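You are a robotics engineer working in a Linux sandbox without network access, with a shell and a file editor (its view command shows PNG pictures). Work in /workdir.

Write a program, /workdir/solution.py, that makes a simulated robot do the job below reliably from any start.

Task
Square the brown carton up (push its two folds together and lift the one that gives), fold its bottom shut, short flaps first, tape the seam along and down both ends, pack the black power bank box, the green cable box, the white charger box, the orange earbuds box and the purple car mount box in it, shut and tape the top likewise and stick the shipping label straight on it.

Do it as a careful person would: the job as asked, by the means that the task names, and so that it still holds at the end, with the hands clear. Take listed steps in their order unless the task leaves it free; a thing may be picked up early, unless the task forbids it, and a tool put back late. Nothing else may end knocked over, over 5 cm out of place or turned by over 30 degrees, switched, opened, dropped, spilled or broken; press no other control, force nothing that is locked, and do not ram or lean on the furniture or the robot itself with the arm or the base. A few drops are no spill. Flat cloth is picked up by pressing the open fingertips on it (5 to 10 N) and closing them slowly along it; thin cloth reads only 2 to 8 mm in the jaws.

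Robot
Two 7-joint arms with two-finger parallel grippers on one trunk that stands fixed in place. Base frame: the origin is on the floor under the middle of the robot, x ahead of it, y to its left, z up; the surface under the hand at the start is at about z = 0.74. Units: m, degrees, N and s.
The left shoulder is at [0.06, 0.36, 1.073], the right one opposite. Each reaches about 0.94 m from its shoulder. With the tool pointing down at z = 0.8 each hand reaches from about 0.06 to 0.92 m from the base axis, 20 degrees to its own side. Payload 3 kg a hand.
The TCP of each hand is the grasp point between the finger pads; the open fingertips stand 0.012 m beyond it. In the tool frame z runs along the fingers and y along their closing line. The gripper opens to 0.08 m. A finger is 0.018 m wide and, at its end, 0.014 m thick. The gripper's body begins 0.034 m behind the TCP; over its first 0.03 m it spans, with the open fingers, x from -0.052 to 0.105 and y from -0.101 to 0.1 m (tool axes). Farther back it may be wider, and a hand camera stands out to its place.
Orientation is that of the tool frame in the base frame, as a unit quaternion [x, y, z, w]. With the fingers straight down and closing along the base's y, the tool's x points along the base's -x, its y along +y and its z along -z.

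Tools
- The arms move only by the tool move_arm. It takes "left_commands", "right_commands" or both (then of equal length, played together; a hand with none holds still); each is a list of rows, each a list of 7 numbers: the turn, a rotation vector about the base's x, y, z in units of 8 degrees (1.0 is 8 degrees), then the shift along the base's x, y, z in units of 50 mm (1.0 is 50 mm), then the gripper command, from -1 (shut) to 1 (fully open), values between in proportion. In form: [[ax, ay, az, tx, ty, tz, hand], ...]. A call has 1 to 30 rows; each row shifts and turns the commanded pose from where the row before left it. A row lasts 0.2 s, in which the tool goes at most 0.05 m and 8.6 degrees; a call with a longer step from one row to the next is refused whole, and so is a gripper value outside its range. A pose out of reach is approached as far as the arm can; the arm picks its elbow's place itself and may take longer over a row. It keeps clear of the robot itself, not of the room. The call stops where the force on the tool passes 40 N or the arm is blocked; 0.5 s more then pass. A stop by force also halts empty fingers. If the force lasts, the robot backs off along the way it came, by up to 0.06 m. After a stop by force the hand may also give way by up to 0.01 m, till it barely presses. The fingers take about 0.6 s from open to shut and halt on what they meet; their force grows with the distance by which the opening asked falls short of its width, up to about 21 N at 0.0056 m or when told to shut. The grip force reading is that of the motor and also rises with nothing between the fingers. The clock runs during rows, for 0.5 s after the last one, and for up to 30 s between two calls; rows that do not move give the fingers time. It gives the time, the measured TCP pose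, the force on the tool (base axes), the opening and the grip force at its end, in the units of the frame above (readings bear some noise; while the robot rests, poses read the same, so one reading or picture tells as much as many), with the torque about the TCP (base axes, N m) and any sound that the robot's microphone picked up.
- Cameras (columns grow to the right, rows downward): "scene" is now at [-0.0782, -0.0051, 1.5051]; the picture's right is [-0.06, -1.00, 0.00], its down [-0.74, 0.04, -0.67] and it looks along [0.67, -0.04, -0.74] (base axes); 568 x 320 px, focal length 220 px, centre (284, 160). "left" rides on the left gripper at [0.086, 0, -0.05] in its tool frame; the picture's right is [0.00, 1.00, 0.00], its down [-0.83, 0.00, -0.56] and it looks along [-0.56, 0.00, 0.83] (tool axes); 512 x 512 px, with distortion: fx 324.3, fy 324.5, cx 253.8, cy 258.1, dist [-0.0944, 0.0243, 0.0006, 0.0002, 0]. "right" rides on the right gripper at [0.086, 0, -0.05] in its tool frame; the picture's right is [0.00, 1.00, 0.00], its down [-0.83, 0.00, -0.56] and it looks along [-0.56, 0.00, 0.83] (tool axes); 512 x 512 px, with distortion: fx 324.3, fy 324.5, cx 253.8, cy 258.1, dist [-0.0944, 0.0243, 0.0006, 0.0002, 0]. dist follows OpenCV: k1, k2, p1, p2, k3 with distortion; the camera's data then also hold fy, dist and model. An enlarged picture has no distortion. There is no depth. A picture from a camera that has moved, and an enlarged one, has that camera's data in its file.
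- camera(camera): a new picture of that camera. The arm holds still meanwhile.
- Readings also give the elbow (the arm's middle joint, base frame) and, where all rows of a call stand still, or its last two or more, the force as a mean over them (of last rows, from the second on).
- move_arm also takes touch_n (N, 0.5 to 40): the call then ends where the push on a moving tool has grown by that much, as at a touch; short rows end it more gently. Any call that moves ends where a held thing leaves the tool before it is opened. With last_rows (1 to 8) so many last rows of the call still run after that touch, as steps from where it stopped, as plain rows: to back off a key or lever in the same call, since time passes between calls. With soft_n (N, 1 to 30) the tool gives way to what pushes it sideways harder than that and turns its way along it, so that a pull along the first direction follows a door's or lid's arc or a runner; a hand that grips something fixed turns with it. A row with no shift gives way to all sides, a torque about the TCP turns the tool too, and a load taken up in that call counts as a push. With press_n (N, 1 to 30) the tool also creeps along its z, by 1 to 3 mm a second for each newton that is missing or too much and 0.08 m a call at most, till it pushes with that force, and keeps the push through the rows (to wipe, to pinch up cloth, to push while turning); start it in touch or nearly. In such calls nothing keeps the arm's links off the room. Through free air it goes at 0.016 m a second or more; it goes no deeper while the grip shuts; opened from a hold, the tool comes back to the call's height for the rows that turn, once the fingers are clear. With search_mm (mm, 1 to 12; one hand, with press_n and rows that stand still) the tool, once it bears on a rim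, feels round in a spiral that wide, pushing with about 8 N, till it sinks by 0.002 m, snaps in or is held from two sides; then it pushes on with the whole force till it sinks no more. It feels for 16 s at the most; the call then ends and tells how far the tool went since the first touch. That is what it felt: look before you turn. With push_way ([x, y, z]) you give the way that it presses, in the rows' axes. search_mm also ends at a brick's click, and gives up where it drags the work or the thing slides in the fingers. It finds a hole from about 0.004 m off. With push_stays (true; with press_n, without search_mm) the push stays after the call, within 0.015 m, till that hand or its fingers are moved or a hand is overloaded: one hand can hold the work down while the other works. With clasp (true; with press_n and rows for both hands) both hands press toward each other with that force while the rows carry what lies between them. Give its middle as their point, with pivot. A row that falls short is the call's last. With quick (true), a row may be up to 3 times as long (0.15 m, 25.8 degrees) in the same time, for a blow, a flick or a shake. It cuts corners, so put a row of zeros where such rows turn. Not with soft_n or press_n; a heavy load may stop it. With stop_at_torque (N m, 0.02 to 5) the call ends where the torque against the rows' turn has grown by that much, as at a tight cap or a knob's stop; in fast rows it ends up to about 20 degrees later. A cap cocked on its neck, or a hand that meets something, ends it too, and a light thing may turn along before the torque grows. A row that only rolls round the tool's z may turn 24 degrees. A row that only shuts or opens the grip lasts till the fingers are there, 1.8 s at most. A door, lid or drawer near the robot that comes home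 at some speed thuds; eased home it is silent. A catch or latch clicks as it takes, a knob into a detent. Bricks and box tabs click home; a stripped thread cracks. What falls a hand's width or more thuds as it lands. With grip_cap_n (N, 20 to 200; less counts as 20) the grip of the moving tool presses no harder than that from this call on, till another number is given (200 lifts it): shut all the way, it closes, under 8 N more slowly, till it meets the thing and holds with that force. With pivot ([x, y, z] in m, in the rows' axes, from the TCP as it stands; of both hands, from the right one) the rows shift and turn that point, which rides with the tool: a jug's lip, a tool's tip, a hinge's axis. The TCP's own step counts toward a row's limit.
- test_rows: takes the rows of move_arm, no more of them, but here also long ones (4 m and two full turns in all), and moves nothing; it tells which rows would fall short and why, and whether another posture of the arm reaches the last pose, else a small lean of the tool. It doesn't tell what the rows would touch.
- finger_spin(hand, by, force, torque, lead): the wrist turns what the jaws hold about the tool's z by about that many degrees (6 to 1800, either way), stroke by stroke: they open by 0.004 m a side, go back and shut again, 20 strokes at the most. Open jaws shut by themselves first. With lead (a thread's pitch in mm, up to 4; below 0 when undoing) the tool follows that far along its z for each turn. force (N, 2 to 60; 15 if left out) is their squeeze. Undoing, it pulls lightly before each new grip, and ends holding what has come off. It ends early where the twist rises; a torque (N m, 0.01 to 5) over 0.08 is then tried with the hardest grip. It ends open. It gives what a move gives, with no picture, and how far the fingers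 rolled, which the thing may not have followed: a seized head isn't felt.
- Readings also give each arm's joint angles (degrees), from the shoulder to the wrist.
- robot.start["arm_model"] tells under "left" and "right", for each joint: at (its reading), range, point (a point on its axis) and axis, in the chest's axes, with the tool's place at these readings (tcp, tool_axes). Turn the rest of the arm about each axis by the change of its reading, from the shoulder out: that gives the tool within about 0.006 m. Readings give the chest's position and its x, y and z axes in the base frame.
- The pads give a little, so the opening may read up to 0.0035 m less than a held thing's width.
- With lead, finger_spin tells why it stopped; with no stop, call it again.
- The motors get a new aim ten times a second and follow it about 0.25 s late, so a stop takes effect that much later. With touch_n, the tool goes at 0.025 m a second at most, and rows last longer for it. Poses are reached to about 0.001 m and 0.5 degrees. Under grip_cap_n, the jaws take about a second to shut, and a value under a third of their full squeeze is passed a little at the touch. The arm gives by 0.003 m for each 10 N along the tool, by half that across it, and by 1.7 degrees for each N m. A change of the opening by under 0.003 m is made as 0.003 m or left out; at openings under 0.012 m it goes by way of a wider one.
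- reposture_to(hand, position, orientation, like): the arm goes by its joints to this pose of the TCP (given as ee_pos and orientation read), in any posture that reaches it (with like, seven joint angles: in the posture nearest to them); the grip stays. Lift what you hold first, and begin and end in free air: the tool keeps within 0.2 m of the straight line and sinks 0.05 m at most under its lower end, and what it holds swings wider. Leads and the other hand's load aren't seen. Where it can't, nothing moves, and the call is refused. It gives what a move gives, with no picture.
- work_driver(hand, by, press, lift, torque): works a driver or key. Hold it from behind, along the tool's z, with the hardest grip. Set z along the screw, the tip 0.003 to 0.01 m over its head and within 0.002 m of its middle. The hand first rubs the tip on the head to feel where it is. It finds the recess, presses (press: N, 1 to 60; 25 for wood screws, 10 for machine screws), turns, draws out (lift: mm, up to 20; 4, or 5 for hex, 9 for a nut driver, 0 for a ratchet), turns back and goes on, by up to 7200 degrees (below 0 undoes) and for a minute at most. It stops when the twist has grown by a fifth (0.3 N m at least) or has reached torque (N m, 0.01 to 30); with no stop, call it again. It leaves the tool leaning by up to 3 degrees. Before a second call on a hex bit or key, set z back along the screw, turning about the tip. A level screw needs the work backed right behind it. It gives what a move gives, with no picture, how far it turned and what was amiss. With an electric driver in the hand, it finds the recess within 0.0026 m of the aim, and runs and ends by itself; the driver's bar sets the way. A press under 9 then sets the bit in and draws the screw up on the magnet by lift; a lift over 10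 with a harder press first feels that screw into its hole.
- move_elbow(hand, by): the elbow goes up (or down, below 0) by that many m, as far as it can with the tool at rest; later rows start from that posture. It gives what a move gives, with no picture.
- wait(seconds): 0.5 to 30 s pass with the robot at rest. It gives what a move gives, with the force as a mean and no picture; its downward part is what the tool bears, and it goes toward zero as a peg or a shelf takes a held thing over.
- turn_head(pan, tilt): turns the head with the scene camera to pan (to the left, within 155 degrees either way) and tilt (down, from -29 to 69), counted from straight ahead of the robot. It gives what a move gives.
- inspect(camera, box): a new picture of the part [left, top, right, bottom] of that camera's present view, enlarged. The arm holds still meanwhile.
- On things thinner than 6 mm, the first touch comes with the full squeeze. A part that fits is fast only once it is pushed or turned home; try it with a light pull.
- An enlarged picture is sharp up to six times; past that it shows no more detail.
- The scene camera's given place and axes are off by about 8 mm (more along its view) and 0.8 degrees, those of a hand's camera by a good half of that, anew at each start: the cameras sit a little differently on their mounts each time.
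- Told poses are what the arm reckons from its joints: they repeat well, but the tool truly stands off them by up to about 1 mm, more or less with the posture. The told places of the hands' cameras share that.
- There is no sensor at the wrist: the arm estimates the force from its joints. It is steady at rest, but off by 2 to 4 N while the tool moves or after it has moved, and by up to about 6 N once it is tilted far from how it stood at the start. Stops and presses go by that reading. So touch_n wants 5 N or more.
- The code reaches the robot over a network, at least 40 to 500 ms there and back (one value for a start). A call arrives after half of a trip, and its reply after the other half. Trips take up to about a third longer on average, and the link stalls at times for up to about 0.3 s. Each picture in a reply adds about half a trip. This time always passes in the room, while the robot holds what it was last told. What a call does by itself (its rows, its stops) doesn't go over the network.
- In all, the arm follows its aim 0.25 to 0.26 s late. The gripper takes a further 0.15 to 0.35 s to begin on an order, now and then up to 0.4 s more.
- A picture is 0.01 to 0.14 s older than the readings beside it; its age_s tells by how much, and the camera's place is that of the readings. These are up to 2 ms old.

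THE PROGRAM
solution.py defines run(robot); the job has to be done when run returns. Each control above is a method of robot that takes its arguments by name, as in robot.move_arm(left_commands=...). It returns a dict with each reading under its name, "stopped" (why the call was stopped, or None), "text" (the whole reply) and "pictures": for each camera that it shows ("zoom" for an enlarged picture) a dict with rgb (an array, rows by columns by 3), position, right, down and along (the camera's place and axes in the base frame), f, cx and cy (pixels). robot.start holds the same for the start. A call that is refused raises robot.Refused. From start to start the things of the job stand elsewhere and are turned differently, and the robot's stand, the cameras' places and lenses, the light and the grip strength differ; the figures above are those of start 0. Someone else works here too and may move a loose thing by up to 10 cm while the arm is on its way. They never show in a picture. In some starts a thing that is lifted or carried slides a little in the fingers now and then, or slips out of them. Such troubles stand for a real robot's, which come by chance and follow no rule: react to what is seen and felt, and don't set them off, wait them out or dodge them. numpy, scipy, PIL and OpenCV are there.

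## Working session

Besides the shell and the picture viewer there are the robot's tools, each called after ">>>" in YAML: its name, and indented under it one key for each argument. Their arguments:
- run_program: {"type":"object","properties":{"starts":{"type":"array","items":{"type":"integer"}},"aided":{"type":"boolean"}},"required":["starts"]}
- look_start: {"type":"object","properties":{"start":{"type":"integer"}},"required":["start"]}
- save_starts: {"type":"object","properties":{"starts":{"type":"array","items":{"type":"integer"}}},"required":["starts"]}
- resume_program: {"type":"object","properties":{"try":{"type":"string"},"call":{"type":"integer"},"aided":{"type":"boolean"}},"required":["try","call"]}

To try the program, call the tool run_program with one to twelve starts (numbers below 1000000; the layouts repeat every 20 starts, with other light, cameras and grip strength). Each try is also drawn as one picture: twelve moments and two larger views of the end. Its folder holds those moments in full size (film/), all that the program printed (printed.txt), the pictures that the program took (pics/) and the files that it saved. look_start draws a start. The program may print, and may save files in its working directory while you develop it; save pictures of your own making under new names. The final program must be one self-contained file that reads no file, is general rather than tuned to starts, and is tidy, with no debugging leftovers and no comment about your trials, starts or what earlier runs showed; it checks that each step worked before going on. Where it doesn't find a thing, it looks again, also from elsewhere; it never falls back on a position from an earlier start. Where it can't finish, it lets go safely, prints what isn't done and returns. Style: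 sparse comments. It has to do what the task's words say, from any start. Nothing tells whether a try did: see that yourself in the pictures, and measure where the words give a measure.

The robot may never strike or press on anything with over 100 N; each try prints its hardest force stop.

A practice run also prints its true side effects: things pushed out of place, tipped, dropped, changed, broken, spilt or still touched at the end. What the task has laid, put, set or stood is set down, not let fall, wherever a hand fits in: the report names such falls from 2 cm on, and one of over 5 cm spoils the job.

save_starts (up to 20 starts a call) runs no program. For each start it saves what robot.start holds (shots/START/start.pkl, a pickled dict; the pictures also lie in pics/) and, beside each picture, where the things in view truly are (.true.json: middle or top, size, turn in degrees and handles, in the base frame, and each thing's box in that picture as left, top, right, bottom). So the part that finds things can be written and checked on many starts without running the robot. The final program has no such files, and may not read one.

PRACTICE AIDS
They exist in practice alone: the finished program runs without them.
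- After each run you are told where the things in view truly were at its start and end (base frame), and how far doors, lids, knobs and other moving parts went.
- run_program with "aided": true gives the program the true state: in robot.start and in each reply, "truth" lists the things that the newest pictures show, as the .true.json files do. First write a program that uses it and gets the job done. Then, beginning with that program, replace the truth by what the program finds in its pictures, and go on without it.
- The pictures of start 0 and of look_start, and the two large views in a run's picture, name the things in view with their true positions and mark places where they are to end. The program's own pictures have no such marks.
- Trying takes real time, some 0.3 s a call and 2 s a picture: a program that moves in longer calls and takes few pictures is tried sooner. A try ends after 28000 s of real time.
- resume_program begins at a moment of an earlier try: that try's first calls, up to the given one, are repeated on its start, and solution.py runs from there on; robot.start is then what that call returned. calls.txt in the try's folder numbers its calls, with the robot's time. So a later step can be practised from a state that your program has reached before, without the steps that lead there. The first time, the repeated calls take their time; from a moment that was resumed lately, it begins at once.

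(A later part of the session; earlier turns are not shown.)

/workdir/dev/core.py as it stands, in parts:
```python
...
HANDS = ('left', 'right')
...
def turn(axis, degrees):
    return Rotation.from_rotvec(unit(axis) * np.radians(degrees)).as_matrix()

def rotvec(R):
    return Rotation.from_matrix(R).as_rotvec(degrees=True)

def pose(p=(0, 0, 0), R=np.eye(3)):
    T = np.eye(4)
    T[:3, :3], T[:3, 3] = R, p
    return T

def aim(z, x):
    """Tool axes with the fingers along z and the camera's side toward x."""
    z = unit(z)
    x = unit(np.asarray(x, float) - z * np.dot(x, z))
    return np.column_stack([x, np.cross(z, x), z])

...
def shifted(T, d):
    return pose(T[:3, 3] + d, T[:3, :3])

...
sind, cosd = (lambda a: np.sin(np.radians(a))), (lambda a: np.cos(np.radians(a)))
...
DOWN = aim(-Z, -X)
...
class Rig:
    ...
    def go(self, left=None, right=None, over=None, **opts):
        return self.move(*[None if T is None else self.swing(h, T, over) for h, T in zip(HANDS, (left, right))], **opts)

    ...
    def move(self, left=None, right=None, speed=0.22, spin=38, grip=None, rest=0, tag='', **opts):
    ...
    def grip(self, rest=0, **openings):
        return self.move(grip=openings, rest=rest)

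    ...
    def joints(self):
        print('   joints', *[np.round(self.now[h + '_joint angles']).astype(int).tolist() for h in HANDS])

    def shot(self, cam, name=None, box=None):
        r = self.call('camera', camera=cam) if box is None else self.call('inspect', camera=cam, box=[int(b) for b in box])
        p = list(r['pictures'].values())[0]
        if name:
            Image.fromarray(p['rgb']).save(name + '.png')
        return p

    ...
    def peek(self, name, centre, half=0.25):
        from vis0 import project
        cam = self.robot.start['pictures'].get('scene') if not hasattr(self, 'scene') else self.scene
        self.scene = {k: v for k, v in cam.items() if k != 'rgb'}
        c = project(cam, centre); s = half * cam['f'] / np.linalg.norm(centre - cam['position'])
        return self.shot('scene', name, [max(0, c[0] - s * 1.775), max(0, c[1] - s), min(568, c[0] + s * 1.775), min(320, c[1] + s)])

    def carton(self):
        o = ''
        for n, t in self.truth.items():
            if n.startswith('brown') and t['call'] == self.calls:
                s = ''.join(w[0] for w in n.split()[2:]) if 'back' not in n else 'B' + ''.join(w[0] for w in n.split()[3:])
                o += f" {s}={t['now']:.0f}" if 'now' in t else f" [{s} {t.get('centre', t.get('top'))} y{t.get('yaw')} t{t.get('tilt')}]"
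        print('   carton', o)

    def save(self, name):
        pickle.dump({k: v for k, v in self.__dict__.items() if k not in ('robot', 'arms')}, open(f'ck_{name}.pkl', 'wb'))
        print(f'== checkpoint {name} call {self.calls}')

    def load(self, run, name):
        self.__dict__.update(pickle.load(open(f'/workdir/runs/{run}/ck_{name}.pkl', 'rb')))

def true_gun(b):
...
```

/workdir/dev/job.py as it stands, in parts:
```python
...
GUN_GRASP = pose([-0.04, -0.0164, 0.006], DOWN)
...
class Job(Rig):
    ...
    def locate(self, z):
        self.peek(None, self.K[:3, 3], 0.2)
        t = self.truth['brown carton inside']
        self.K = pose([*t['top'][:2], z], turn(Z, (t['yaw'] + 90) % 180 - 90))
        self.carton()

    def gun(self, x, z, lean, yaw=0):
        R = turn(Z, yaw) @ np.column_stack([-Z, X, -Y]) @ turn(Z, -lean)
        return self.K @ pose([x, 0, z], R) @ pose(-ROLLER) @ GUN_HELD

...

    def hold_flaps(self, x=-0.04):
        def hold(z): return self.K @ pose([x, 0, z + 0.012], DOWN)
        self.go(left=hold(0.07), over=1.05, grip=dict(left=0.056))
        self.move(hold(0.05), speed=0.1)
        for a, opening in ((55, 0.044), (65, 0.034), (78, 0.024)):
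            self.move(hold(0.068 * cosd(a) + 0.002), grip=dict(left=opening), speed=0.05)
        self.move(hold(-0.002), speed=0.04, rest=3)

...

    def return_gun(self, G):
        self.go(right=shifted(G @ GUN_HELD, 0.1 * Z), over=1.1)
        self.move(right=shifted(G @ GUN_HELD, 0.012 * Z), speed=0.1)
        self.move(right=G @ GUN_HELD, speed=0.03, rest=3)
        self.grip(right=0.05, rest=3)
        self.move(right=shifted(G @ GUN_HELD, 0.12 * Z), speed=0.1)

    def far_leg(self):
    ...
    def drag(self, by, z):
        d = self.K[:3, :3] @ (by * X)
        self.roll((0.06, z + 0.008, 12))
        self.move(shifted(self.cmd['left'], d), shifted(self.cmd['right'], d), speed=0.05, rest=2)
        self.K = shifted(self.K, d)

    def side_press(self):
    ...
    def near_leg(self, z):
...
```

```bash
cd /workdir; cat >> dev/job.py <<'EOF'

    def pairs(self, make, *way, **opts):
        return self.move(*[[make(s, *w) for w in way] for s in (1, -1)], tag=str(way[-1]), **opts)

    def end_hand(self, s, x, z):
        return self.K @ pose([s * x, 0, z + 0.012], aim(-Z, s * Y))

    def side_hand(self, s, a, x=0, r=0.062, out=0, tilt=45):
        n = s * Y * cosd(a) + Z * sind(a)
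        p = x * X + s * Y * (0.077 - r * sind(a)) + Z * r * cosd(a) + n * (0.002 + out + 0.009 * abs(cosd(a + tilt)))
        return self.K @ pose(p, aim(-Z * cosd(tilt) - s * Y * sind(tilt), s * Y)) @ pose(-0.012 * Z)

    def fold_shorts(self):
        self.go(*[self.end_hand(s, 0.142, 0.096) for s in (1, -1)], over=self.K[2, 3] + 0.143, grip=dict(left=0, right=0))
        self.pairs(self.end_hand, (0.142, 0.058), (0.131, 0.058), speed=0.1)
        for g in (0.03, 0.055, 0.08):
            self.grip(left=g, right=g)
        self.pairs(self.end_hand, (0.118, 0.046), (0.108, 0.031), (0.108, 0.011), (0.118, 0.001), (0.127, -0.004), (0.127, -0.021), speed=0.06, rest=12)
        self.pairs(self.end_hand, (0.127, 0.1))

    def fold_longs(self):
        def tips(z): return self.K @ pose([0, 0.038, z + 0.012], aim(-Z, Y))
        self.move(None, shifted(self.cmd['right'], self.K[:3, :3] @ [0.03, -0.17, 0.02]))
        self.go(tips(0.1), self.side_hand(-1, 0, out=0.04), grip=dict(right=0.06))
        self.move([tips(0.04), tips(-0.005)], speed=0.08, rest=2)
        self.look()
        self.move(None, [self.side_hand(-1, a) for a in (0, 15, 30)], speed=0.04, rest=2)
        self.look()
        self.move(None, [self.side_hand(-1, a) for a in (45, 60, 75, 90)], speed=0.05, rest=2)
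        self.look()

    def look(self, name=None, half=0.2):
        self.peek(name, self.K[:3, 3], half)
        self.carton()
EOF
cat > solution.py <<'EOF'
import sys; sys.path.insert(0,'/workdir/dev')
from job import *
def run(robot):
    b=Job(robot); b.load('022_start0','stood'); b.strict=False
    b.K=pose([0.543,-0.013,0.917])
    b.fold_shorts(); b.look(); b.save('shorts')
    b.fold_longs(); b.look('a'); b.save('right')
EOF
```

```text
(no output)
```

>>> resume_program:
  try: "022_start0"
  call: 30
  aided: true

```text
start 0: the program ran to its end; ended at 89 s after 18 calls; force stops 0; side effects: order carton left bottom is still touched; order carton back bottom is still touched; order carton right bottom is still touched; order carton front bottom is still touched; picture: runs/050_start0/film.png
truly, at the start (base frame, m): brown carton middle [0.542, 0.046, 0.742], turned -91.0 degrees; black power bank box middle [0.491, 0.25, 0.762], turned -92.0 degrees; brown carton inside top [0.497, 0.046, 0.818], turned -91.0 degrees; green cable box middle [0.576, 0.361, 0.76], turned -92.0 degrees; white charger box middle [0.609, 0.251, 0.765], turned -90.0 degrees; orange earbuds box middle [0.691, 0.361, 0.763], turned -90.0 degrees; purple car mount box middle [0.706, 0.251, 0.765], turned -88.0 degrees; shipping label middle [0.578, -0.502, 0.815], turned -92.0 degrees; picking mat middle [0.591, 0.306, 0.744], turned -90.0 degrees; brown carton back wall middle [0.538, -0.104, 0.751], turned to 178.0 degrees (shut 90.0, open 0.0); brown carton back bottom flap middle [0.45, -0.103, 0.751], turned to 0.0 degrees (shut 90.0, open 0.0); brown carton back top flap middle [0.627, -0.106, 0.751], turned to 0.0 degrees (shut 90.0, open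 0.0); brown carton left bottom flap middle [0.457, 0.082, 0.748], turned to 0.0 degrees (shut 90.0, open 0.0); brown carton front bottom flap middle [0.453, 0.047, 0.742], turned to 0.0 degrees (shut 90.0, open 0.0); brown carton left wall middle [0.542, 0.081, 0.748], turned to 2.0 degrees (shut 90.0, open 0.0); brown carton front top flap middle [0.63, 0.044, 0.742], turned to 0.0 degrees (shut 90.0, open 0.0)
truly, at the end (base frame, m): brown carton middle [0.547, 0.129, 0.866], turned 180.0 degrees; black power bank box middle [0.491, 0.25, 0.762], turned -92.0 degrees; green cable box middle [0.576, 0.361, 0.76], turned -92.0 degrees; white charger box middle [0.609, 0.251, 0.765], turned -90.0 degrees; orange earbuds box middle [0.691, 0.361, 0.763], turned -90.0 degrees; purple car mount box middle [0.706, 0.251, 0.765], turned -88.0 degrees; shipping label middle [0.578, -0.502, 0.815], turned -92.0 degrees; brown carton back bottom flap middle [0.54, -0.023, 0.955], turned to 1.6 degrees (shut 90.0, open 0.0); brown carton back wall middle [0.54, -0.025, 0.866], turned to 92.5 degrees (shut 90.0, open 0.0); brown carton left bottom flap middle [0.617, 0.053, 0.912], turned to 91.6 degrees (shut 90.0, open 0.0); brown carton right bottom flap middle [0.47, 0.051, 0.912], turned to 91.7 degrees (shut 90.0, open 0.0); brown carton front bottom flap middle [0.547, 0.117, 0.953], turned to 18.4 degrees (shut 90.0, open 0.0); brown carton left wall middle [0.655, 0.051, 0.866], turned to 87.5 degrees (shut 90.0, open 0.0); brown carton right wall middle [0.432, 0.053, 0.866], turned to 87.5 degrees (shut 90.0, open 0.0); brown carton back top flap middle [0.54, -0.025, 0.778], turned to -0.9 degrees (shut 90.0, open 0.0); brown carton front top flap middle [0.547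, 0.126, 0.778], turned to 3.9 degrees (shut 90.0, open 0.0)
truly, parts that move: brown carton back wall turns from 90 (shut) to 0 (open) degrees: 178 at the start, 45 to 178 on the way, 92.5 at the end; brown carton back bottom flap turns from 90 (shut) to 0 (open) degrees: 0 at the start, 0 to 7.2 on the way, 1.6 at the end; brown carton back top flap turns from 90 (shut) to 0 (open) degrees: 0 at the start, -0.9 to 0.5 on the way, -0.9 at the end; brown carton left bottom flap turns from 90 (shut) to 0 (open) degrees: 0 at the start, 0 to 120.5 on the way, 91.6 at the end; brown carton front bottom flap turns from 90 (shut) to 0 (open) degrees: 0 at the start, 0 to 18.4 on the way, 18.4 at the end; brown carton left wall turns from 90 (shut) to 0 (open) degrees: 2 at the start, 2 to 135 on the way, 87.5 at the end; brown carton front top flap turns from 90 (shut) to 0 (open) degrees: 0 at the start, 0 to 3.9 on the way, 3.9 at the end; brown carton left top flap turns from 90 (shut) to 0 (open) degrees: 0 at the start, 0 to 0 on the way, 0 at the end
#32 t62  | l [0.686, -0.01, 1.025] e[1, 3, 0] 0d F[0.7, -0.8, 0.7] g0.0/16 | r [0.401, -0.014, 1.024] e[0, -1, -1] 0d F[-0.6, 0.4, 0.1] g0.0/17 
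#33 t63 (0.131, 0.058) | l [0.674, -0.01, 0.987] e[0, 3, 0] 0d F[1.0, -1.6, 1.6] g0.0/16 | r [0.412, -0.014, 0.987] e[0, -1, 0] 0d F[-1.1, 0.0, -0.8] g0.0/16 
#34 t64  | l [0.676, -0.01, 0.987] e[2, 3, 0] 0d F[3.8, -1.5, 2.8] g29.5/0 | r [0.412, -0.014, 0.987] e[0, -1, 0] 0d F[-3.3, -0.2, -1.3] g29.5/0 
#35 t65  | l [0.677, -0.009, 0.987] e[3, 4, 0] 0d F[7.3, -1.7, 0.2] g54.2/0 | r [0.411, -0.014, 0.986] e[-1, -1, -1] 0d F[-5.1, -0.5, -1.3] g54.2/0 
#36 t67  | l [0.677, -0.01, 0.987] e[3, 3, 0] 1d F[6.9, -1.1, 1.4] g78.8/0 | r [0.411, -0.014, 0.986] e[-1, -1, -1] 0d F[-5.4, -1.0, -1.3] g78.8/0 
#37 t73 (0.127, -0.021) | l [0.671, -0.01, 0.912] e[1, 3, 4] 0d F[1.6, -1.2, 7.3] g80.0/0 | r [0.417, -0.013, 0.911] e[1, 0, 3] 1d F[0.0, 0.0, 5.3] g80.0/0 
#38 t74 (0.127, 0.1) | l [0.672, -0.01, 1.029] e[2, 3, 0] 0d F[1.1, -1.5, 2.1] g80.0/0 | r [0.416, -0.013, 1.029] e[0, 0, 0] 0d F[0.0, 0.4, -1.3] g80.0/0 
   carton  [ [0.545, 0.064, 0.866] y-180.0 t90] [i [0.545, -0.013, 0.911] y-180.0 tNone] Bw=90 Bbf=-0 lbf=67 fbf=-0 lw=90 rw=90 rbf=69 rtf=0
== checkpoint shorts call 39
#40 t76  | r [0.446, -0.182, 1.049] e[0, 1, 0] 0d F[-0.2, 0.6, -0.2] g80.0/0 
#41 t80  | l [0.544, 0.028, 1.029] e[1, 3, 0] 0d F[1.2, -1.5, 1.7] g80.0/0 | r [0.543, -0.147, 0.987] e[0, 0, -1] 0d F[-0.3, 0.4, -0.3] g60.0/0 
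#42 t82  | l [0.545, 0.028, 0.926] e[2, 3, 2] 0d F[1.7, -0.2, 3.7] g79.8/0 
   carton  [ [0.547, 0.064, 0.866] y180.0 t90] [i [0.546, -0.013, 0.911] y180.0 tNone] Bw=90 Bbf=-0 lbf=91 fbf=-0 lw=90 ftf=0 rw=90 rbf=92
#44 t86  | r [0.544, -0.072, 0.982] e[1, -1, 0] 0d F[-0.4, -4.1, 1.2] g60.0/0 
   carton  [ [0.547, 0.08, 0.866] y180.0 t83] [i [0.547, 0.009, 0.919] y180.0 tNone] Bw=92 Bbf=7 lbf=98 fbf=-0 lw=88 ftf=1 rw=88 rbf=98
#46 t88  | r [0.544, -0.041, 0.934] e[1, -5, 0] 1d F[0.4, -11.3, 1.1] g60.0/0 
   carton  [ [0.547, 0.129, 0.866] y180.0 t90] [i [0.547, 0.052, 0.911] y180.0 tNone] Bw=92 Bbf=2 Btf=-1 lbf=92 fbf=18 lw=88 rw=88 rbf=92
   carton  [ [0.547, 0.129, 0.866] y180.0 t90] [i [0.547, 0.052, 0.911] y180.0 tNone] Bw=92 Bbf=2 Btf=-1 lbf=92 fbf=18 lw=88 rw=88 rbf=92
== checkpoint right call 48
```

```bash
cd /workdir; python - <<'EOF'
s=open('dev/job.py').read()
i=s.index("    def fold_longs"); j=s.index("    def look(")
s=s[:i]+'''    def edge_hand(self, a, r=0.072):
        tilt = np.interp(a, [0, 35, 60, 90], [12, 33, 28, 25])
        return self.K @ pose([0, r * sind(a) - 0.077, r * cosd(a)], aim([0, sind(tilt), -cosd(tilt)], -Y)) @ pose(-0.012 * Z)

    def fold_longs(self):
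        def tips(z): return self.K @ pose([0, 0.04, z + 0.012], aim(-Z, Y))
        self.move(None, shifted(self.cmd['right'], self.K[:3, :3] @ [0.03, -0.17, 0.02]))
        self.go(tips(0.1), self.edge_hand(0, 0.1), grip=dict(right=0.05))
        self.move([tips(0.04), tips(-0.007)], speed=0.08, rest=2)
        self.move(None, self.edge_hand(0), speed=0.04, rest=2)
        self.look()
        self.move(None, [self.edge_hand(a) for a in (5, 10, 15)], speed=0.03, rest=2)
        self.look()
        self.move(None, [self.edge_hand(a) for a in (20, 25, 30, 35)], speed=0.03, rest=2)
        self.look('a')
        self.move([tips(0.1), shifted(tips(0.1), 0.1 * Y)])
        self.look()
        self.move(None, [self.edge_hand(a) for a in (42, 50, 60)], speed=0.04, rest=2)
        self.look()
        self.move(None, [self.edge_hand(a, r) for a, r in ((70, 0.069), (80, 0.066), (90, 0.06))], speed=0.04, rest=2)
        self.look()

'''+s[j:]
open('dev/job.py','w').write(s)
EOF
cat > solution.py <<'EOF'
import sys; sys.path.insert(0,'/workdir/dev')
from job import *
def run(robot):
    b=Job(robot); b.load('050_start0','shorts'); b.strict=False
    b.fold_longs(); b.save('right')
EOF
```

```text
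(no output)
```

>>> resume_program:
  try: "050_start0"
  call: 39
  aided: true

```text
start 0: the program ran to its end; ended at 96 s after 15 calls; force stops 0; side effects: order carton back bottom is still touched; picture: runs/051_start0/film.png
truly, at the start (base frame, m): brown carton middle [0.542, 0.046, 0.742], turned -91.0 degrees; black power bank box middle [0.491, 0.25, 0.762], turned -92.0 degrees; brown carton inside top [0.497, 0.046, 0.818], turned -91.0 degrees; green cable box middle [0.576, 0.361, 0.76], turned -92.0 degrees; white charger box middle [0.609, 0.251, 0.765], turned -90.0 degrees; orange earbuds box middle [0.691, 0.361, 0.763], turned -90.0 degrees; purple car mount box middle [0.706, 0.251, 0.765], turned -88.0 degrees; shipping label middle [0.578, -0.502, 0.815], turned -92.0 degrees; picking mat middle [0.591, 0.306, 0.744], turned -90.0 degrees; brown carton back wall middle [0.538, -0.104, 0.751], turned to 178.0 degrees (shut 90.0, open 0.0); brown carton back bottom flap middle [0.45, -0.103, 0.751], turned to 0.0 degrees (shut 90.0, open 0.0); brown carton back top flap middle [0.627, -0.106, 0.751], turned to 0.0 degrees (shut 90.0, open 0.0); brown carton left bottom flap middle [0.457, 0.082, 0.748], turned to 0.0 degrees (shut 90.0, open 0.0); brown carton front bottom flap middle [0.453, 0.047, 0.742], turned to 0.0 degrees (shut 90.0, open 0.0); brown carton left wall middle [0.542, 0.081, 0.748], turned to 2.0 degrees (shut 90.0, open 0.0); brown carton front top flap middle [0.63, 0.044, 0.742], turned to 0.0 degrees (shut 90.0, open 0.0)
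truly, at the end (base frame, m): brown carton middle [0.546, 0.054, 0.866], turned -180.0 degrees; black power bank box middle [0.491, 0.25, 0.762], turned -92.0 degrees; brown carton inside top [0.546, -0.023, 0.911], turned -180.0 degrees; green cable box middle [0.576, 0.361, 0.76], turned -92.0 degrees; white charger box middle [0.609, 0.251, 0.765], turned -90.0 degrees; orange earbuds box middle [0.691, 0.361, 0.763], turned -90.0 degrees; purple car mount box middle [0.706, 0.251, 0.765], turned -88.0 degrees; shipping label middle [0.578, -0.502, 0.815], turned -92.0 degrees; brown carton back bottom flap middle [0.545, -0.062, 0.917], turned to 90.3 degrees (shut 90.0, open 0.0); brown carton right bottom flap middle [0.472, -0.023, 0.913], turned to 90.0 degrees (shut 90.0, open 0.0); brown carton left bottom flap middle [0.619, -0.023, 0.913], turned to 90.0 degrees (shut 90.0, open 0.0); brown carton front bottom flap middle [0.546, 0.054, 0.955], turned to -0.0 degrees (shut 90.0, open 0.0); brown carton back wall middle [0.545, -0.1, 0.866], turned to 90.3 degrees (shut 90.0, open 0.0); brown carton right wall middle [0.434, -0.023, 0.866], turned to 89.7 degrees (shut 90.0, open 0.0); brown carton left wall middle [0.658, -0.023, 0.866], turned to 89.7 degrees (shut 90.0, open 0.0); brown carton back top flap middle [0.545, -0.095, 0.777], turned to 7.4 degrees (shut 90.0, open 0.0)
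truly, parts that move: brown carton back wall turns from 90 (shut) to 0 (open) degrees: 178 at the start, 89.6 to 178 on the way, 90.3 at the end; brown carton back bottom flap turns from 90 (shut) to 0 (open) degrees: 0 at the start, -0.1 to 90.3 on the way, 90.3 at the end; brown carton back top flap turns from 90 (shut) to 0 (open) degrees: 0 at the start, 0 to 7.4 on the way, 7.4 at the end; brown carton left bottom flap turns from 90 (shut) to 0 (open) degrees: 0 at the start, 0 to 120.5 on the way, 90 at the end; brown carton front bottom flap turns from 90 (shut) to 0 (open) degrees: 0 at the start, 0 to 0 on the way, -0 at the end; brown carton left wall turns from 90 (shut) to 0 (open) degrees: 2 at the start, 2 to 90.4 on the way, 89.7 at the end; brown carton front top flap turns from 90 (shut) to 0 (open) degrees: 0 at the start, -0.1 to 0.5 on the way, -0 at the end; brown carton left top flap turns from 90 (shut) to 0 (open) degrees: 0 at the start, 0 to 0 on the way, 0 at the end
#40 t76  | r [0.446, -0.182, 1.048] e[0, 1, -1] 0d F[-0.2, 0.6, -0.2] g80.0/0 
#41 t80  | l [0.544, 0.03, 1.03] e[1, 3, 1] 0d F[0.8, -1.3, 1.0] g80.0/0 | r [0.544, -0.093, 1.028] e[0, 0, -1] 0d F[0.6, 0.1, -0.6] g50.0/0 
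#42 t82  | l [0.544, 0.03, 0.923] e[1, 3, 1] 0d F[3.2, -0.9, 4.4] g79.8/0 
#43 t84  | r [0.543, -0.093, 1.005] e[0, 0, 4] 0d F[-2.6, -0.3, 10.9] g49.8/0 
   carton  [ [0.546, 0.064, 0.866] y-180.0 t90] [i [0.546, -0.013, 0.911] y-180.0 tNone] Bw=90 Bbf=-0 lbf=94 fbf=-0 lw=90 ftf=0 rw=90 rbf=94
#45 t86  | r [0.544, -0.077, 1.003] e[1, -1, 5] 0d F[-5.1, -2.3, 13.4] g50.0/0 
   carton  [ [0.546, 0.064, 0.866] y-180.0 t90] [i [0.546, -0.013, 0.911] y-180.0 tNone] Bw=90 Bbf=13 lbf=94 fbf=-0 lw=90 ftf=0 rw=90 rbf=94
#47 t88  | r [0.544, -0.057, 0.989] e[1, -1, 3] 0d F[0.5, -0.5, 9.0] g50.0/0 
   carton  [ [0.546, 0.064, 0.866] y-180.0 t90] [i [0.546, -0.013, 0.911] y-180.0 tNone] Bw=90 Bbf=35 lbf=94 fbf=-0 lw=90 ftf=-0 rw=90 rbf=94
#49 t91  | l [0.544, 0.129, 1.03] e[1, 2, 1] 0d F[0.9, -0.5, 1.0] g80.0/0 
   carton  [ [0.546, 0.064, 0.866] y-180.0 t90] [i [0.546, -0.013, 0.911] y-180.0 tNone] Bw=90 Bbf=35 Btf=0 lbf=85 fbf=-0 lw=90 rw=90 rbf=86
#51 t93  | r [0.544, -0.034, 0.964] e[1, -1, 1] 0d F[-1.5, -1.4, 3.9] g50.0/0 
   carton  [ [0.546, 0.064, 0.866] y-180.0 t90] [i [0.546, -0.012, 0.911] y-180.0 tNone] Bw=90 Bbf=61 Btf=0 lbf=88 fbf=-0 lw=90 rw=90 rbf=88
#53 t96  | r [0.544, -0.035, 0.933] e[1, 0, 5] 0d F[0.7, 2.6, 12.2] g50.0/0 
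   carton  [ [0.546, 0.054, 0.866] y-180.0 t90] [i [0.546, -0.023, 0.911] y-180.0 tNone] Bw=90 Bbf=90 Btf=7 lbf=90 fbf=-0 lw=90 rw=90 rbf=90
== checkpoint right call 54
```

```bash
cd /workdir
cat >> dev/job.py <<'EOF'

    def inner_hand(self, s, a, r=0.062):
        tilt = np.interp(a, [0, 25], [10, 0])
        p = [0, s * (0.077 + r * sind(a) - 0.002 * cosd(a) - 0.009), r * cosd(a) + 0.002 * sind(a)]
        return self.K @ pose(p, aim([0, -s * sind(tilt), -cosd(tilt)], s * Y)) @ pose(-0.012 * Z)

    def splay(self, to=66):
        self.go(*[shifted(self.inner_hand(s, -6), 0.04 * Z) for s in (1, -1)], over=self.K[2, 3] + 0.13, grip=dict(left=0.06, right=0.06))
        self.pairs(self.inner_hand, (-6,), speed=0.08)
        self.pairs(self.inner_hand, *[(a,) for a in np.linspace(0, to, 6)], speed=0.06, rest=8)
        self.look()
        self.move(*[shifted(self.cmd[h], 0.08 * Z) for h in HANDS])
EOF
cat > solution.py <<'EOF'
import sys; sys.path.insert(0,'/workdir/dev')
from job import *
def run(robot):
    b=Job(robot); b.load('022_start0','stood'); b.strict=False
    b.K=pose([0.543,-0.013,0.917])
    b.splay(); b.look('a'); b.save('splayed')
    b.move(*[b.side_hand(s,-38,out=0.05) for s in (1,-1)])
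    b.move(*[b.side_hand(s,-38,out=0.02) for s in (1,-1)])
    b.verbose=True
    last=-38
    for a in (0,15,30,45):
        b.pairs(b.side_hand,*[(x,) for x in np.linspace(last,a,4)],speed=0.05,rest=8); b.look()
        b.verbose=False
        b.pairs(b.side_hand,*[(x,) for x in np.linspace(a,-38,4)],speed=0.1,rest=3); b.look()
        b.verbose=True
EOF
```

```text
(no output)
```

>>> resume_program:
  try: "022_start0"
  call: 30
  aided: true

```text
start 0: the program ran to its end; ended at 100 s after 25 calls; force stops 0; side effects: order carton back bottom is still touched; picture: runs/052_start0/film.png
truly, at the start (base frame, m): brown carton middle [0.542, 0.046, 0.742], turned -91.0 degrees; black power bank box middle [0.491, 0.25, 0.762], turned -92.0 degrees; brown carton inside top [0.497, 0.046, 0.818], turned -91.0 degrees; green cable box middle [0.576, 0.361, 0.76], turned -92.0 degrees; white charger box middle [0.609, 0.251, 0.765], turned -90.0 degrees; orange earbuds box middle [0.691, 0.361, 0.763], turned -90.0 degrees; purple car mount box middle [0.706, 0.251, 0.765], turned -88.0 degrees; shipping label middle [0.578, -0.502, 0.815], turned -92.0 degrees; picking mat middle [0.591, 0.306, 0.744], turned -90.0 degrees; brown carton back wall middle [0.538, -0.104, 0.751], turned to 178.0 degrees (shut 90.0, open 0.0); brown carton back bottom flap middle [0.45, -0.103, 0.751], turned to 0.0 degrees (shut 90.0, open 0.0); brown carton back top flap middle [0.627, -0.106, 0.751], turned to 0.0 degrees (shut 90.0, open 0.0); brown carton left bottom flap middle [0.457, 0.082, 0.748], turned to 0.0 degrees (shut 90.0, open 0.0); brown carton front bottom flap middle [0.453, 0.047, 0.742], turned to 0.0 degrees (shut 90.0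, open 0.0); brown carton left wall middle [0.542, 0.081, 0.748], turned to 2.0 degrees (shut 90.0, open 0.0); brown carton front top flap middle [0.63, 0.044, 0.742], turned to 0.0 degrees (shut 90.0, open 0.0)
truly, at the end (base frame, m): brown carton middle [0.604, -0.044, 0.866], turned 171.0 degrees; black power bank box middle [0.491, 0.25, 0.762], turned -92.0 degrees; brown carton inside top [0.592, -0.117, 0.915], turned 171.0 degrees; green cable box middle [0.576, 0.361, 0.76], turned -92.0 degrees; white charger box middle [0.609, 0.251, 0.765], turned -90.0 degrees; orange earbuds box middle [0.691, 0.361, 0.763], turned -90.0 degrees; purple car mount box middle [0.706, 0.251, 0.765], turned -88.0 degrees; shipping label middle [0.578, -0.502, 0.815], turned -92.0 degrees; brown carton back bottom flap middle [0.467, -0.118, 0.959], turned to -17.4 degrees (shut 90.0, open 0.0); brown carton left bottom flap middle [0.646, -0.092, 0.954], turned to 0.0 degrees (shut 90.0, open 0.0); brown carton back wall middle [0.468, -0.112, 0.871], turned to 145.6 degrees (shut 90.0, open 0.0); brown carton front bottom flap middle [0.608, -0.019, 0.948], turned to -32.5 degrees (shut 90.0, open 0.0); brown carton right bottom flap middle [0.427, -0.054, 0.954], turned to 0.0 degrees (shut 90.0, open 0.0); brown carton left wall middle [0.645, -0.097, 0.869], turned to 34.4 degrees (shut 90.0, open 0.0); brown carton right wall middle [0.426, -0.059, 0.869], turned to 34.4 degrees (shut 90.0, open 0.0); brown carton back top flap middle [0.467, -0.116, 0.783], turned to 1.0 degrees (shut 90.0, open 0.0)
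truly, parts that move: brown carton back wall turns from 90 (shut) to 0 (open) degrees: 178 at the start, 89.6 to 178 on the way, 145.6 at the end; brown carton back bottom flap turns from 90 (shut) to 0 (open) degrees: 0 at the start, -64.2 to 0 on the way, -17.4 at the end; brown carton back top flap turns from 90 (shut) to 0 (open) degrees: 0 at the start, 0 to 1 on the way, 1 at the end; brown carton left bottom flap turns from 90 (shut) to 0 (open) degrees: 0 at the start, 0 to 0 on the way, 0 at the end; brown carton front bottom flap turns from 90 (shut) to 0 (open) degrees: 0 at the start, -63.9 to 0 on the way, -32.5 at the end; brown carton left wall turns from 90 (shut) to 0 (open) degrees: 2 at the start, 2 to 90.4 on the way, 34.4 at the end; brown carton front top flap turns from 90 (shut) to 0 (open) degrees: 0 at the start, -6.2 to 0 on the way, -6.2 at the end; brown carton left top flap turns from 90 (shut) to 0 (open) degrees: 0 at the start, 0 to 0 on the way, 0 at the end
] y-180.0 t90] [i [0.542, -0.012, 0.911] y-180.0 tNone] Bw=90 Bbf=-64 Btf=0 lbf=0 fbf=-64 lw=90 ftf=-0 rbf=0
#36 t68  | l [0.542, 0.115, 1.036] e[-1, 4, 0] 0d F[2.7, 0.4, 0.9] g60.0/0 | r [0.542, -0.136, 1.036] e[-1, 1, 0] 0d F[-0.1, 0.0, -0.5] g60.0/0 
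   carton  [ [0.542, 0.06, 0.866] y-180.0 t90] [i [0.542, -0.016, 0.911] y-180.0 tNone] Bw=91 Bbf=-33 Btf=1 lbf=0 fbf=-33 lw=89 rw=89 rbf=0
== checkpoint splayed call 37
#38 t70  | l [0.542, 0.162, 0.938] e[-1, 4, 1] 0d F[0.5, -0.8, 2.3] g60.0/0 | r [0.542, -0.183, 0.937] e[-1, 1, 0] 0d F[-0.3, -0.5, -0.6] g60.0/0 
#39 t71  | l [0.542, 0.139, 0.956] e[-1, 4, 1] 0d F[1.3, -1.8, 0.9] g60.0/0 | r [0.542, -0.16, 0.956] e[-1, 1, 0] 0d F[-0.1, -1.0, -1.1] g60.0/0 
#40 t75 (np.float64(0.0),) | l [0.543, 0.086, 0.989] e[0, 5, 2] 0d F[2.7, 4.3, 0.9] g60.0/0 | r [0.542, -0.107, 0.988] e[-1, 0, 1] 0d F[-1.1, -4.8, -1.3] g60.0/0 
   carton  [ [0.555, 0.066, 0.926] y-180.0 t91] [i [0.555, -0.011, 0.969] y-180.0 tNone] Bw=101 Bbf=-21 Btf=1 lbf=0 fbf=-21 lw=79 ftf=-0 rbf=0
   carton  [ [0.557, 0.064, 0.866] y-180.0 t90] [i [0.557, -0.013, 0.911] y-180.0 tNone] Bw=105 Bbf=-25 Btf=1 lbf=0 fbf=-25 lw=75 ftf=0 rbf=0
#44 t82 (np.float64(15.0),) | l [0.542, 0.067, 0.988] e[-1, 4, 1] 0d F[1.3, -0.2, 1.7] g60.0/0 | r [0.543, -0.088, 0.987] e[0, 1, 0] 0d F[0.3, -1.2, 0.6] g60.0/0 
   carton  [ [0.604, 0.027, 0.866] y-180.0 t90] [i [0.604, -0.05, 0.911] y-180.0 tNone] Bw=152 Bbf=-19 lbf=0 fbf=-18 lw=28 ftf=0 rw=28 rbf=0
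   carton  [ [0.604, 0.028, 0.866] y-180.0 t90] [i [0.604, -0.049, 0.911] y-180.0 tNone] Bw=121 Bbf=-25 Btf=1 lbf=0 fbf=-28 lw=59 rw=59 rbf=0
#48 t89 (np.float64(30.0),) | l [0.543, 0.051, 0.985] e[0, 5, 4] 0d F[3.8, 1.3, 4.6] g60.0/0 | r [0.542, -0.07, 0.982] e[-1, 1, 1] 0d F[-0.4, -2.3, -0.6] g60.0/0 
   carton  [ [0.605, -0.004, 0.866] y-180.0 t90] [i [0.605, -0.08, 0.911] y-180.0 tNone] Bw=169 Bbf=-16 lbf=0 fbf=-32 lw=11 ftf=-4 rw=11 rbf=0
   carton  [ [0.604, 0.002, 0.866] y180.0 t89] [i [0.604, -0.074, 0.912] y180.0 tNone] Bw=135 Bbf=-25 Btf=0 lbf=0 fbf=-30 lw=45 rw=45 rbf=0
#52 t97 (np.float64(45.0),) | l [0.544, 0.036, 0.975] e[1, 6, 4] 0d F[2.3, 4.1, 11.3] g60.0/0 | r [0.542, -0.056, 0.972] e[-1, 0, 1] 0d F[0.2, -3.0, 0.0] g60.0/0 
   carton  [ [0.606, -0.032, 0.866] y180.0 t86] [i [0.606, -0.105, 0.916] y180.0 tNone] Bw=178 Bbf=-6 lbf=0 fbf=-51 lw=2 ftf=-6 rw=2 rbf=0
   carton  [ [0.604, -0.044, 0.866] y171.0 t87] [i [0.592, -0.117, 0.915] y171.0 tNone] Bw=146 Bbf=-17 Btf=1 lbf=0 fbf=-32 lw=34 rw=34 rbf=0
```

```bash
cd /workdir
python - <<'EOF'
s=open('dev/job.py').read()
i=s.index("    def edge_hand"); j=s.index("    def look(")
s=s[:i]+'''    def edge_hand(self, s, a, r=0.0725):
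        tilt = np.interp(a, [0, 35, 70], [12, 33, 22])
        p = [0, s * (0.077 - r * sind(a)), r * cosd(a)]
        return self.K @ pose(p, aim([0, -s * sind(tilt), -cosd(tilt)], s * Y)) @ pose(-0.012 * Z)

    def local(self, T, d):
        return shifted(T, self.K[:3, :3] @ d)

    def fold_longs(self):
        def tips(z): return self.K @ pose([0, 0.04, z + 0.012], aim(-Z, Y))
        self.move(None, self.local(self.cmd['right'], [0.03, -0.17, 0.02]))
        self.go(tips(0.1), self.edge_hand(-1, 0, 0.1), grip=dict(right=0.05))
        self.move([tips(0.04), tips(-0.007)], speed=0.08, rest=2)
        self.move(None, [self.edge_hand(-1, a) for a in range(0, 36, 5)], speed=0.04, rest=1)
        self.move([tips(0.1), self.local(tips(0.1), [0, 0.09, 0.01])], grip=dict(left=0.08))
        self.move(None, [self.edge_hand(-1, a) for a in (42, 49, 56, 63, 70)], speed=0.05, rest=5)
        self.move(None, [self.local(self.cmd['right'], d) for d in ([0, -0.02, 0.045], [0, -0.15, 0.09])], speed=0.15)
        self.move(self.edge_hand(1, 0, 0.1), grip=dict(left=0.05))
        self.move([self.edge_hand(1, a) for a in range(0, 71, 7)], speed=0.045, rest=5)
        self.look()
        self.move([self.local(self.cmd['left'], d) for d in ([0, 0.02, 0.045], [0, 0.02, 0.09])], speed=0.15)
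        self.look()

    def hold_flaps(self, x=-0.06):
        def hold(z): return self.K @ pose([x, 0, z + 0.012], DOWN)
        self.go(left=hold(0.08), over=self.K[2, 3] + 0.11, grip=dict(left=0.076))
        self.move([hold(0.055), hold(0.014)], speed=0.06)
        self.move(hold(0.006), speed=0.02, grip=dict(left=0.055), rest=1)
        self.move(hold(-0.003), speed=0.02, grip=dict(left=0.034), rest=3)

    def take_gun(self, G):
        grasp = G @ pose(GUN_GRASP[:3, 3], turn(X, -10) @ DOWN)
        self.go(right=shifted(grasp, 0.1 * Z), over=1.05, grip=dict(right=0.055))
        self.move(right=grasp, speed=0.1)
        self.grip(right=0, rest=5)
        self.move(right=shifted(G @ GUN_GRASP, 0.1 * Z), speed=0.1, rest=3)
        self.move(right=shifted(G @ GUN_GRASP, 0.3 * Z))

'''+s[j:]
i=s.index("    def hold_flaps(self, x=-0.04)"); j=s.index("    def return_gun(")
s=s[:i]+s[j:]
open('dev/job.py','w').write(s)
EOF
cat > solution.py <<'EOF'
import sys; sys.path.insert(0,'/workdir/dev')
from job import *
def run(robot):
    b=Job(robot); b.load('050_start0','shorts'); b.strict=False
    G=pose([0.6,-0.319,0.769],turn(Z,11))
    b.fold_longs(); b.locate(0.917); b.hold_flaps(); b.look(); b.take_gun(G); b.joints()
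    b.move(None,b.gun(0.16,0.05,15)); b.shot('right'); true_gun(b); b.save('gun')
    z=b.far_leg(); b.shot('right'); true_gun(b); b.save('far')
    b.drag(0.08,z); b.side_press(); b.save('side')
    b.near_leg(z); b.shot('right'); true_gun(b); b.save('cut')
    b.move(shifted(b.cmd['left'],[0,0.05,0.1])); b.return_gun(shifted(G,0.025*Y)); b.save('taped')
    b.peek('h',b.K[:3,3]-[0,0,0.03],0.11); b.carton()
EOF
python - <<'EOF'
import sys; sys.path.insert(0,'/workdir/dev')
from core import *
print(turn(X,-10)@DOWN)
EOF
```

```text
[[-1.          0.          0.        ]
 [ 0.          0.98480775 -0.17364818]
 [ 0.         -0.17364818 -0.98480775]]
```

>>> resume_program:
  try: "050_start0"
  call: 39
  aided: true

```text
start 0: the program crashed; ended at 147 s after 33 calls; force stops 0; side effects: order carton front bottom is still touched; tape gun is still touched; order carton back bottom is still touched; picture: runs/053_start0/film.png
truly, at the start (base frame, m): brown carton middle [0.542, 0.046, 0.742], turned -91.0 degrees; black power bank box middle [0.491, 0.25, 0.762], turned -92.0 degrees; brown carton inside top [0.497, 0.046, 0.818], turned -91.0 degrees; green cable box middle [0.576, 0.361, 0.76], turned -92.0 degrees; white charger box middle [0.609, 0.251, 0.765], turned -90.0 degrees; orange earbuds box middle [0.691, 0.361, 0.763], turned -90.0 degrees; purple car mount box middle [0.706, 0.251, 0.765], turned -88.0 degrees; shipping label middle [0.578, -0.502, 0.815], turned -92.0 degrees; picking mat middle [0.591, 0.306, 0.744], turned -90.0 degrees; brown carton back wall middle [0.538, -0.104, 0.751], turned to 178.0 degrees (shut 90.0, open 0.0); brown carton back bottom flap middle [0.45, -0.103, 0.751], turned to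 0.0 degrees (shut 90.0, open 0.0); brown carton back top flap middle [0.627, -0.106, 0.751], turned to 0.0 degrees (shut 90.0, open 0.0); brown carton left bottom flap middle [0.457, 0.082, 0.748], turned to 0.0 degrees (shut 90.0, open 0.0); brown carton front bottom flap middle [0.453, 0.047, 0.742], turned to 0.0 degrees (shut 90.0, open 0.0); brown carton left wall middle [0.542, 0.081, 0.748], turned to 2.0 degrees (shut 90.0, open 0.0); brown carton front top flap middle [0.63, 0.044, 0.742], turned to 0.0 degrees (shut 90.0, open 0.0)
truly, at the end (base frame, m): brown carton middle [0.546, 0.02, 0.866], turned -179.0 degrees; black power bank box middle [0.491, 0.25, 0.762], turned -92.0 degrees; brown carton inside top [0.548, -0.057, 0.91], turned -179.0 degrees; green cable box middle [0.576, 0.361, 0.76], turned -92.0 degrees; white charger box middle [0.609, 0.251, 0.765], turned -90.0 degrees; orange earbuds box middle [0.691, 0.361, 0.763], turned -90.0 degrees; purple car mount box middle [0.706, 0.251, 0.765], turned -88.0 degrees; shipping label middle [0.578, -0.502, 0.815], turned -92.0 degrees; brown carton right bottom flap middle [0.473, -0.059, 0.914], turned to 87.2 degrees (shut 90.0, open 0.0); brown carton front bottom flap middle [0.547, -0.012, 0.937], turned to 57.4 degrees (shut 90.0, open 0.0); red tape gun middle [0.798, -0.007, 0.968], turned -177.0 degrees; brown carton right wall middle [0.435, -0.06, 0.866], turned to 89.1 degrees (shut 90.0, open 0.0); brown carton back bottom flap middle [0.547, -0.106, 0.944], turned to 44.8 degrees (shut 90.0, open 0.0); brown carton left bottom flap middle [0.621, -0.054, 0.914], turned to 88.0 degrees (shut 90.0, open 0.0); brown carton back wall middle [0.548, -0.134, 0.866], turned to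 90.9 degrees (shut 90.0, open 0.0); brown carton right top flap middle [0.435, -0.06, 0.781], turned to 0.0 degrees (shut 90.0, open 0.0)
truly, parts that move: brown carton back wall turns from 90 (shut) to 0 (open) degrees: 178 at the start, 90.1 to 178 on the way, 90.9 at the end; brown carton back bottom flap turns from 90 (shut) to 0 (open) degrees: 0 at the start, 0 to 82.1 on the way, 44.8 at the end; brown carton back top flap turns from 90 (shut) to 0 (open) degrees: 0 at the start, 0 to 0.6 on the way, 0.2 at the end; brown carton left bottom flap turns from 90 (shut) to 0 (open) degrees: 0 at the start, 0 to 93.9 on the way, 88 at the end; brown carton front bottom flap turns from 90 (shut) to 0 (open) degrees: 0 at the start, 0 to 71.2 on the way, 57.4 at the end; brown carton left wall turns from 90 (shut) to 0 (open) degrees: 2 at the start, 2 to 89.9 on the way, 89.7 at the end; brown carton front top flap turns from 90 (shut) to 0 (open) degrees: 0 at the start, -9.1 to 0.9 on the way, -9.1 at the end; brown carton right bottom flap turns from 90 (shut) to 0 (open) degrees: 69.4 at the start, 69.4 to 94.5 on the way, 87.2 at the end
, 0, 0] 0d F[-1.7, 2.6, 1.3] g24.5/21 
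#61 t122  | r [0.564, -0.343, 0.875] e[1, 0, 0] 1d F[0.0, 0.2, -4.3] g22.0/21 
#62 t124  | r [0.564, -0.343, 1.075] e[0, 0, 0] 0d F[-0.3, 0.7, -5.5] g22.0/21 
   joints [-2, 18, 45, 122, -19, 46, 55] [-53, -12, 53, 126, 11, 62, -17]
#63 t128  | r [0.786, -0.015, 1.132] e[1, 0, -1] 0d F[0.1, 0.2, -4.0] g22.0/21 
   grasp in gun [-0.0414 -0.0165  0.0065] droop 21.3 twist 0.0 roller [ 0.706 -0.009  0.964] 90 True
== checkpoint gun call 64
#65 t131 [0.145, -0.05, 32.0, -3.0] | r [0.816, -0.021, 1.001] e[2, 0, -2] 0d F[0.4, 0.2, -4.3] g22.0/20 
#66 t133 [0.117, -0.05, 32.0, -3.0] | r [0.788, -0.022, 1.002] e[2, -1, -1] 1d F[4.2, 1.9, -4.1] g22.7/21 
#67 t136 [0.1158, -0.0475, 32.0, 3.0] | r [0.789, -0.009, 1.004] e[4, -1, -1] 1d F[3.3, 0.0, -4.4] g22.7/21 
#68 t138 [0.1146, -0.045, 32.0, -3.0] | r [0.787, -0.022, 1.007] e[3, -1, -1] 1d F[3.7, 1.6, -4.7] g23.0/21 
#69 t140 [0.1134, -0.0425, 32.0, 3.0] | r [0.786, -0.009, 1.009] e[3, -1, -1] 1d F[4.0, 0.3, -4.9] g23.0/21 
#70 t142 [0.1122, -0.04, 32.0, -3.0] | r [0.784, -0.022, 1.011] e[3, 0, -2] 1d F[4.0, 0.8, -4.9] g23.2/21 
#71 t145 [0.111, -0.0375, 32.0, 3.0] | r [0.785, -0.008, 1.014] e[4, 0, -1] 1d F[4.2, -0.5, -4.5] g23.5/21 
#72 t147 [0.145, -0.0375, 32.0] | r [0.805, -0.013, 1.014] e[-10, 2, -2] 1d F[-0.7, 0.8, -3.8] g22.0/21 {'right hand out of reach, approached as far as the arm can': 'row 5 (row 5: joint 7 at its end (1 is at the shoulder); short by 0.006 m and 0.0 degrees)'}
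   joints [-2, 18, 45, 122, -19, 47, 55] [0, 79, 47, 27, 27, 82, 118]
Traceback (most recent call last):
  File "solution.py", line 8, in run
    z=b.far_leg(); b.shot('right'); true_gun(b); b.save('far')
  File "/workdir/dev/job.py", line 46, in far_leg
    self.roll((0.145, z, lean))
    ~~~~~~~~~^^^^^^^^^^^^^^^^^^
  File "/workdir/dev/job.py", line 22, in roll
    self.move(right=[self.gun(*w) for w in way], speed=speed, spin=spin, rest=3, tag=str(np.round(way[-1], 4).tolist()))
    ~~~~~~~~~^^^^^^^^^^^^^^^^^^^^^^^^^^^^^^^^^^^^^^^^^^^^^^^^^^^^^^^^^^^^^^^^^^^^^^^^^^^^^^^^^^^^^^^^^^^^^^^^^^^^^^^^^^^
  File "/workdir/dev/core.py", line 173, in move
    raise Stuck(r[short[0]])
core.Stuck: row 5 (row 5: joint 7 at its end (1 is at the shoulder); short by 0.006 m and 0.0 degrees)
```

```bash
cd /workdir/runs/053_start0; cut -c1-200 printed.txt | head -28
```

```text
#40 t76  | r [0.446, -0.182, 1.048] e[0, 1, -1] 0d F[-0.2, 0.6, -0.2] g80.0/0 
#41 t80  | l [0.544, 0.03, 1.03] e[1, 3, 1] 0d F[0.8, -1.3, 1.0] g80.0/0 | r [0.544, -0.093, 1.028] e[0, 0, -1] 0d F[0.6, 0.1, -0.6] g50.0/0 
#42 t82  | l [0.544, 0.03, 0.923] e[1, 3, 1] 0d F[3.2, -0.9, 4.4] g79.8/0 
#43 t85  | r [0.544, -0.056, 0.989] e[1, -1, 3] 0d F[-2.2, -0.2, 9.5] g50.0/0 
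#44 t87  | l [0.544, 0.12, 1.039] e[1, 3, 0] 0d F[1.0, -2.3, 0.3] g80.0/0 
#45 t90  | r [0.544, -0.027, 0.954] e[1, 0, 1] 0d F[-0.4, -0.1, 4.7] g49.5/0 
#46 t92  | r [0.543, -0.177, 1.043] e[0, -1, 0] 0d F[0.7, 1.5, 0.1] g50.0/0 
#47 t93  | l [0.544, 0.069, 1.029] e[1, 2, 0] 0d F[0.2, -1.1, 0.4] g50.0/0 
#48 t98  | l [0.544, 0.003, 0.955] e[1, 3, 2] 0d F[2.0, -0.4, 5.9] g50.0/0 
   carton  [ [0.546, 0.07, 0.866] y180.0 t90] [i [0.546, -0.007, 0.911] y180.0 tNone] Bw=90 Bbf=32 lbf=88 fbf=71 lw=90 ftf=1 rw=90 rbf=88
#50 t100  | l [0.544, 0.023, 1.043] e[1, 3, 0] 0d F[0.3, -1.9, 0.1] g50.0/0 
   carton  [ [0.544, 0.064, 0.866] y-179.0 t90] [i [0.545, -0.012, 0.911] y-179.0 tNone] Bw=90 Bbf=32 lbf=86 fbf=36 lw=90 ftf=1 rw=90 rbf=85
   carton  [ [0.544, 0.064, 0.866] y-179.0 t90] [i [0.545, -0.012, 0.911] y-179.0 tNone] Bw=90 Bbf=32 lbf=86 fbf=36 lw=90 ftf=1 rw=90 rbf=85
#53 t105  | l [0.486, -0.012, 1.009] e[1, 2, 0] 0d F[2.3, -0.6, 1.5] g76.0/0 
#54 t107  | l [0.488, -0.011, 0.946] e[2, 2, 3] 0d F[2.0, 0.1, 9.4] g76.0/0 
#55 t108  | l [0.488, -0.012, 0.941] e[2, 2, 6] 1d F[2.4, -0.4, 14.4] g55.8/2 
#56 t110  | l [0.488, -0.013, 0.938] e[3, 0, 12] 1d F[-1.9, -0.4, 29.4] g36.0/5 
   carton  [ [0.546, 0.02, 0.866] y-179.0 t90] [i [0.548, -0.056, 0.91] y-179.0 tNone] Bw=91 Bbf=44 lbf=88 fbf=57 ftf=-9 rw=89 rbf=87 rtf=0
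#58 t115  | r [0.564, -0.342, 0.876] e[0, 0, 1] 0d F[-0.7, 0.3, -0.3] g55.0/0 
#59 t117  | r [0.563, -0.344, 0.775] e[0, -1, 0] 0d F[-1.2, 0.7, -0.5] g55.0/0 
#60 t119  | r [0.564, -0.343, 0.775] e[0, 0, 0] 0d F[-1.7, 2.6, 1.3] g24.5/21 
#61 t122  | r [0.564, -0.343, 0.875] e[1, 0, 0] 1d F[0.0, 0.2, -4.3] g22.0/21 
#62 t124  | r [0.564, -0.343, 1.075] e[0, 0, 0] 0d F[-0.3, 0.7, -5.5] g22.0/21 
   joints [-2, 18, 45, 122, -19, 46, 55] [-53, -12, 53, 126, 11, 62, -17]
#63 t128  | r [0.786, -0.015, 1.132] e[1, 0, -1] 0d F[0.1, 0.2, -4.0] g22.0/21 
   grasp in gun [-0.0414 -0.0165  0.0065] droop 21.3 twist 0.0 roller [ 0.706 -0.009  0.964] 90 True
== checkpoint gun call 64
#65 t131 [0.145, -0.05, 32.0, -3.0] | r [0.816, -0.021, 1.001] e[2, 0, -2] 0d F[0.4, 0.2, -4.3] g22.0/20 
```

```bash
cd /workdir
cat > solution.py <<'EOF'
import sys; sys.path.insert(0,'/workdir/dev')
from job import *
import job
def run(robot):
    b=Job(robot); b.load('053_start0','gun'); b.strict=False
    b.move([shifted(b.cmd['left'],[0,0,0.15]),shifted(b.cmd['left'],[0,0.45,0.15])])
    b.K=pose([0.55,-0.05,0.95]); b.move(None,b.gun(0,0.05,0)); b.joints()
    def test(way):
        rows=[];last=b.cmd['right']
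        for T in way:
            rows.append([float(v) for v in [*(rotvec(T[:3,:3]@last[:3,:3].T)/8),*((T[:3,3]-last[:3,3])/0.05),-1]]); last=T
        return robot.test_rows(right_commands=rows)
    b.K=pose([0.6,0,0.917]); print(test([b.gun(0.14,0.02,30),b.gun(0.14,-0.055,50)]))
    b.K=pose([0.45,0,0.917]); print(test([b.gun(-0.09,0.012,-45),b.gun(-0.125,0.005,-65)]))
    b.K=pose([0.65,0,0.917]); print(test([b.gun(-0.09,0.012,-45),b.gun(-0.125,0.005,-65)]))
    b.save('neutral')
EOF
```

```text
(no output)
```

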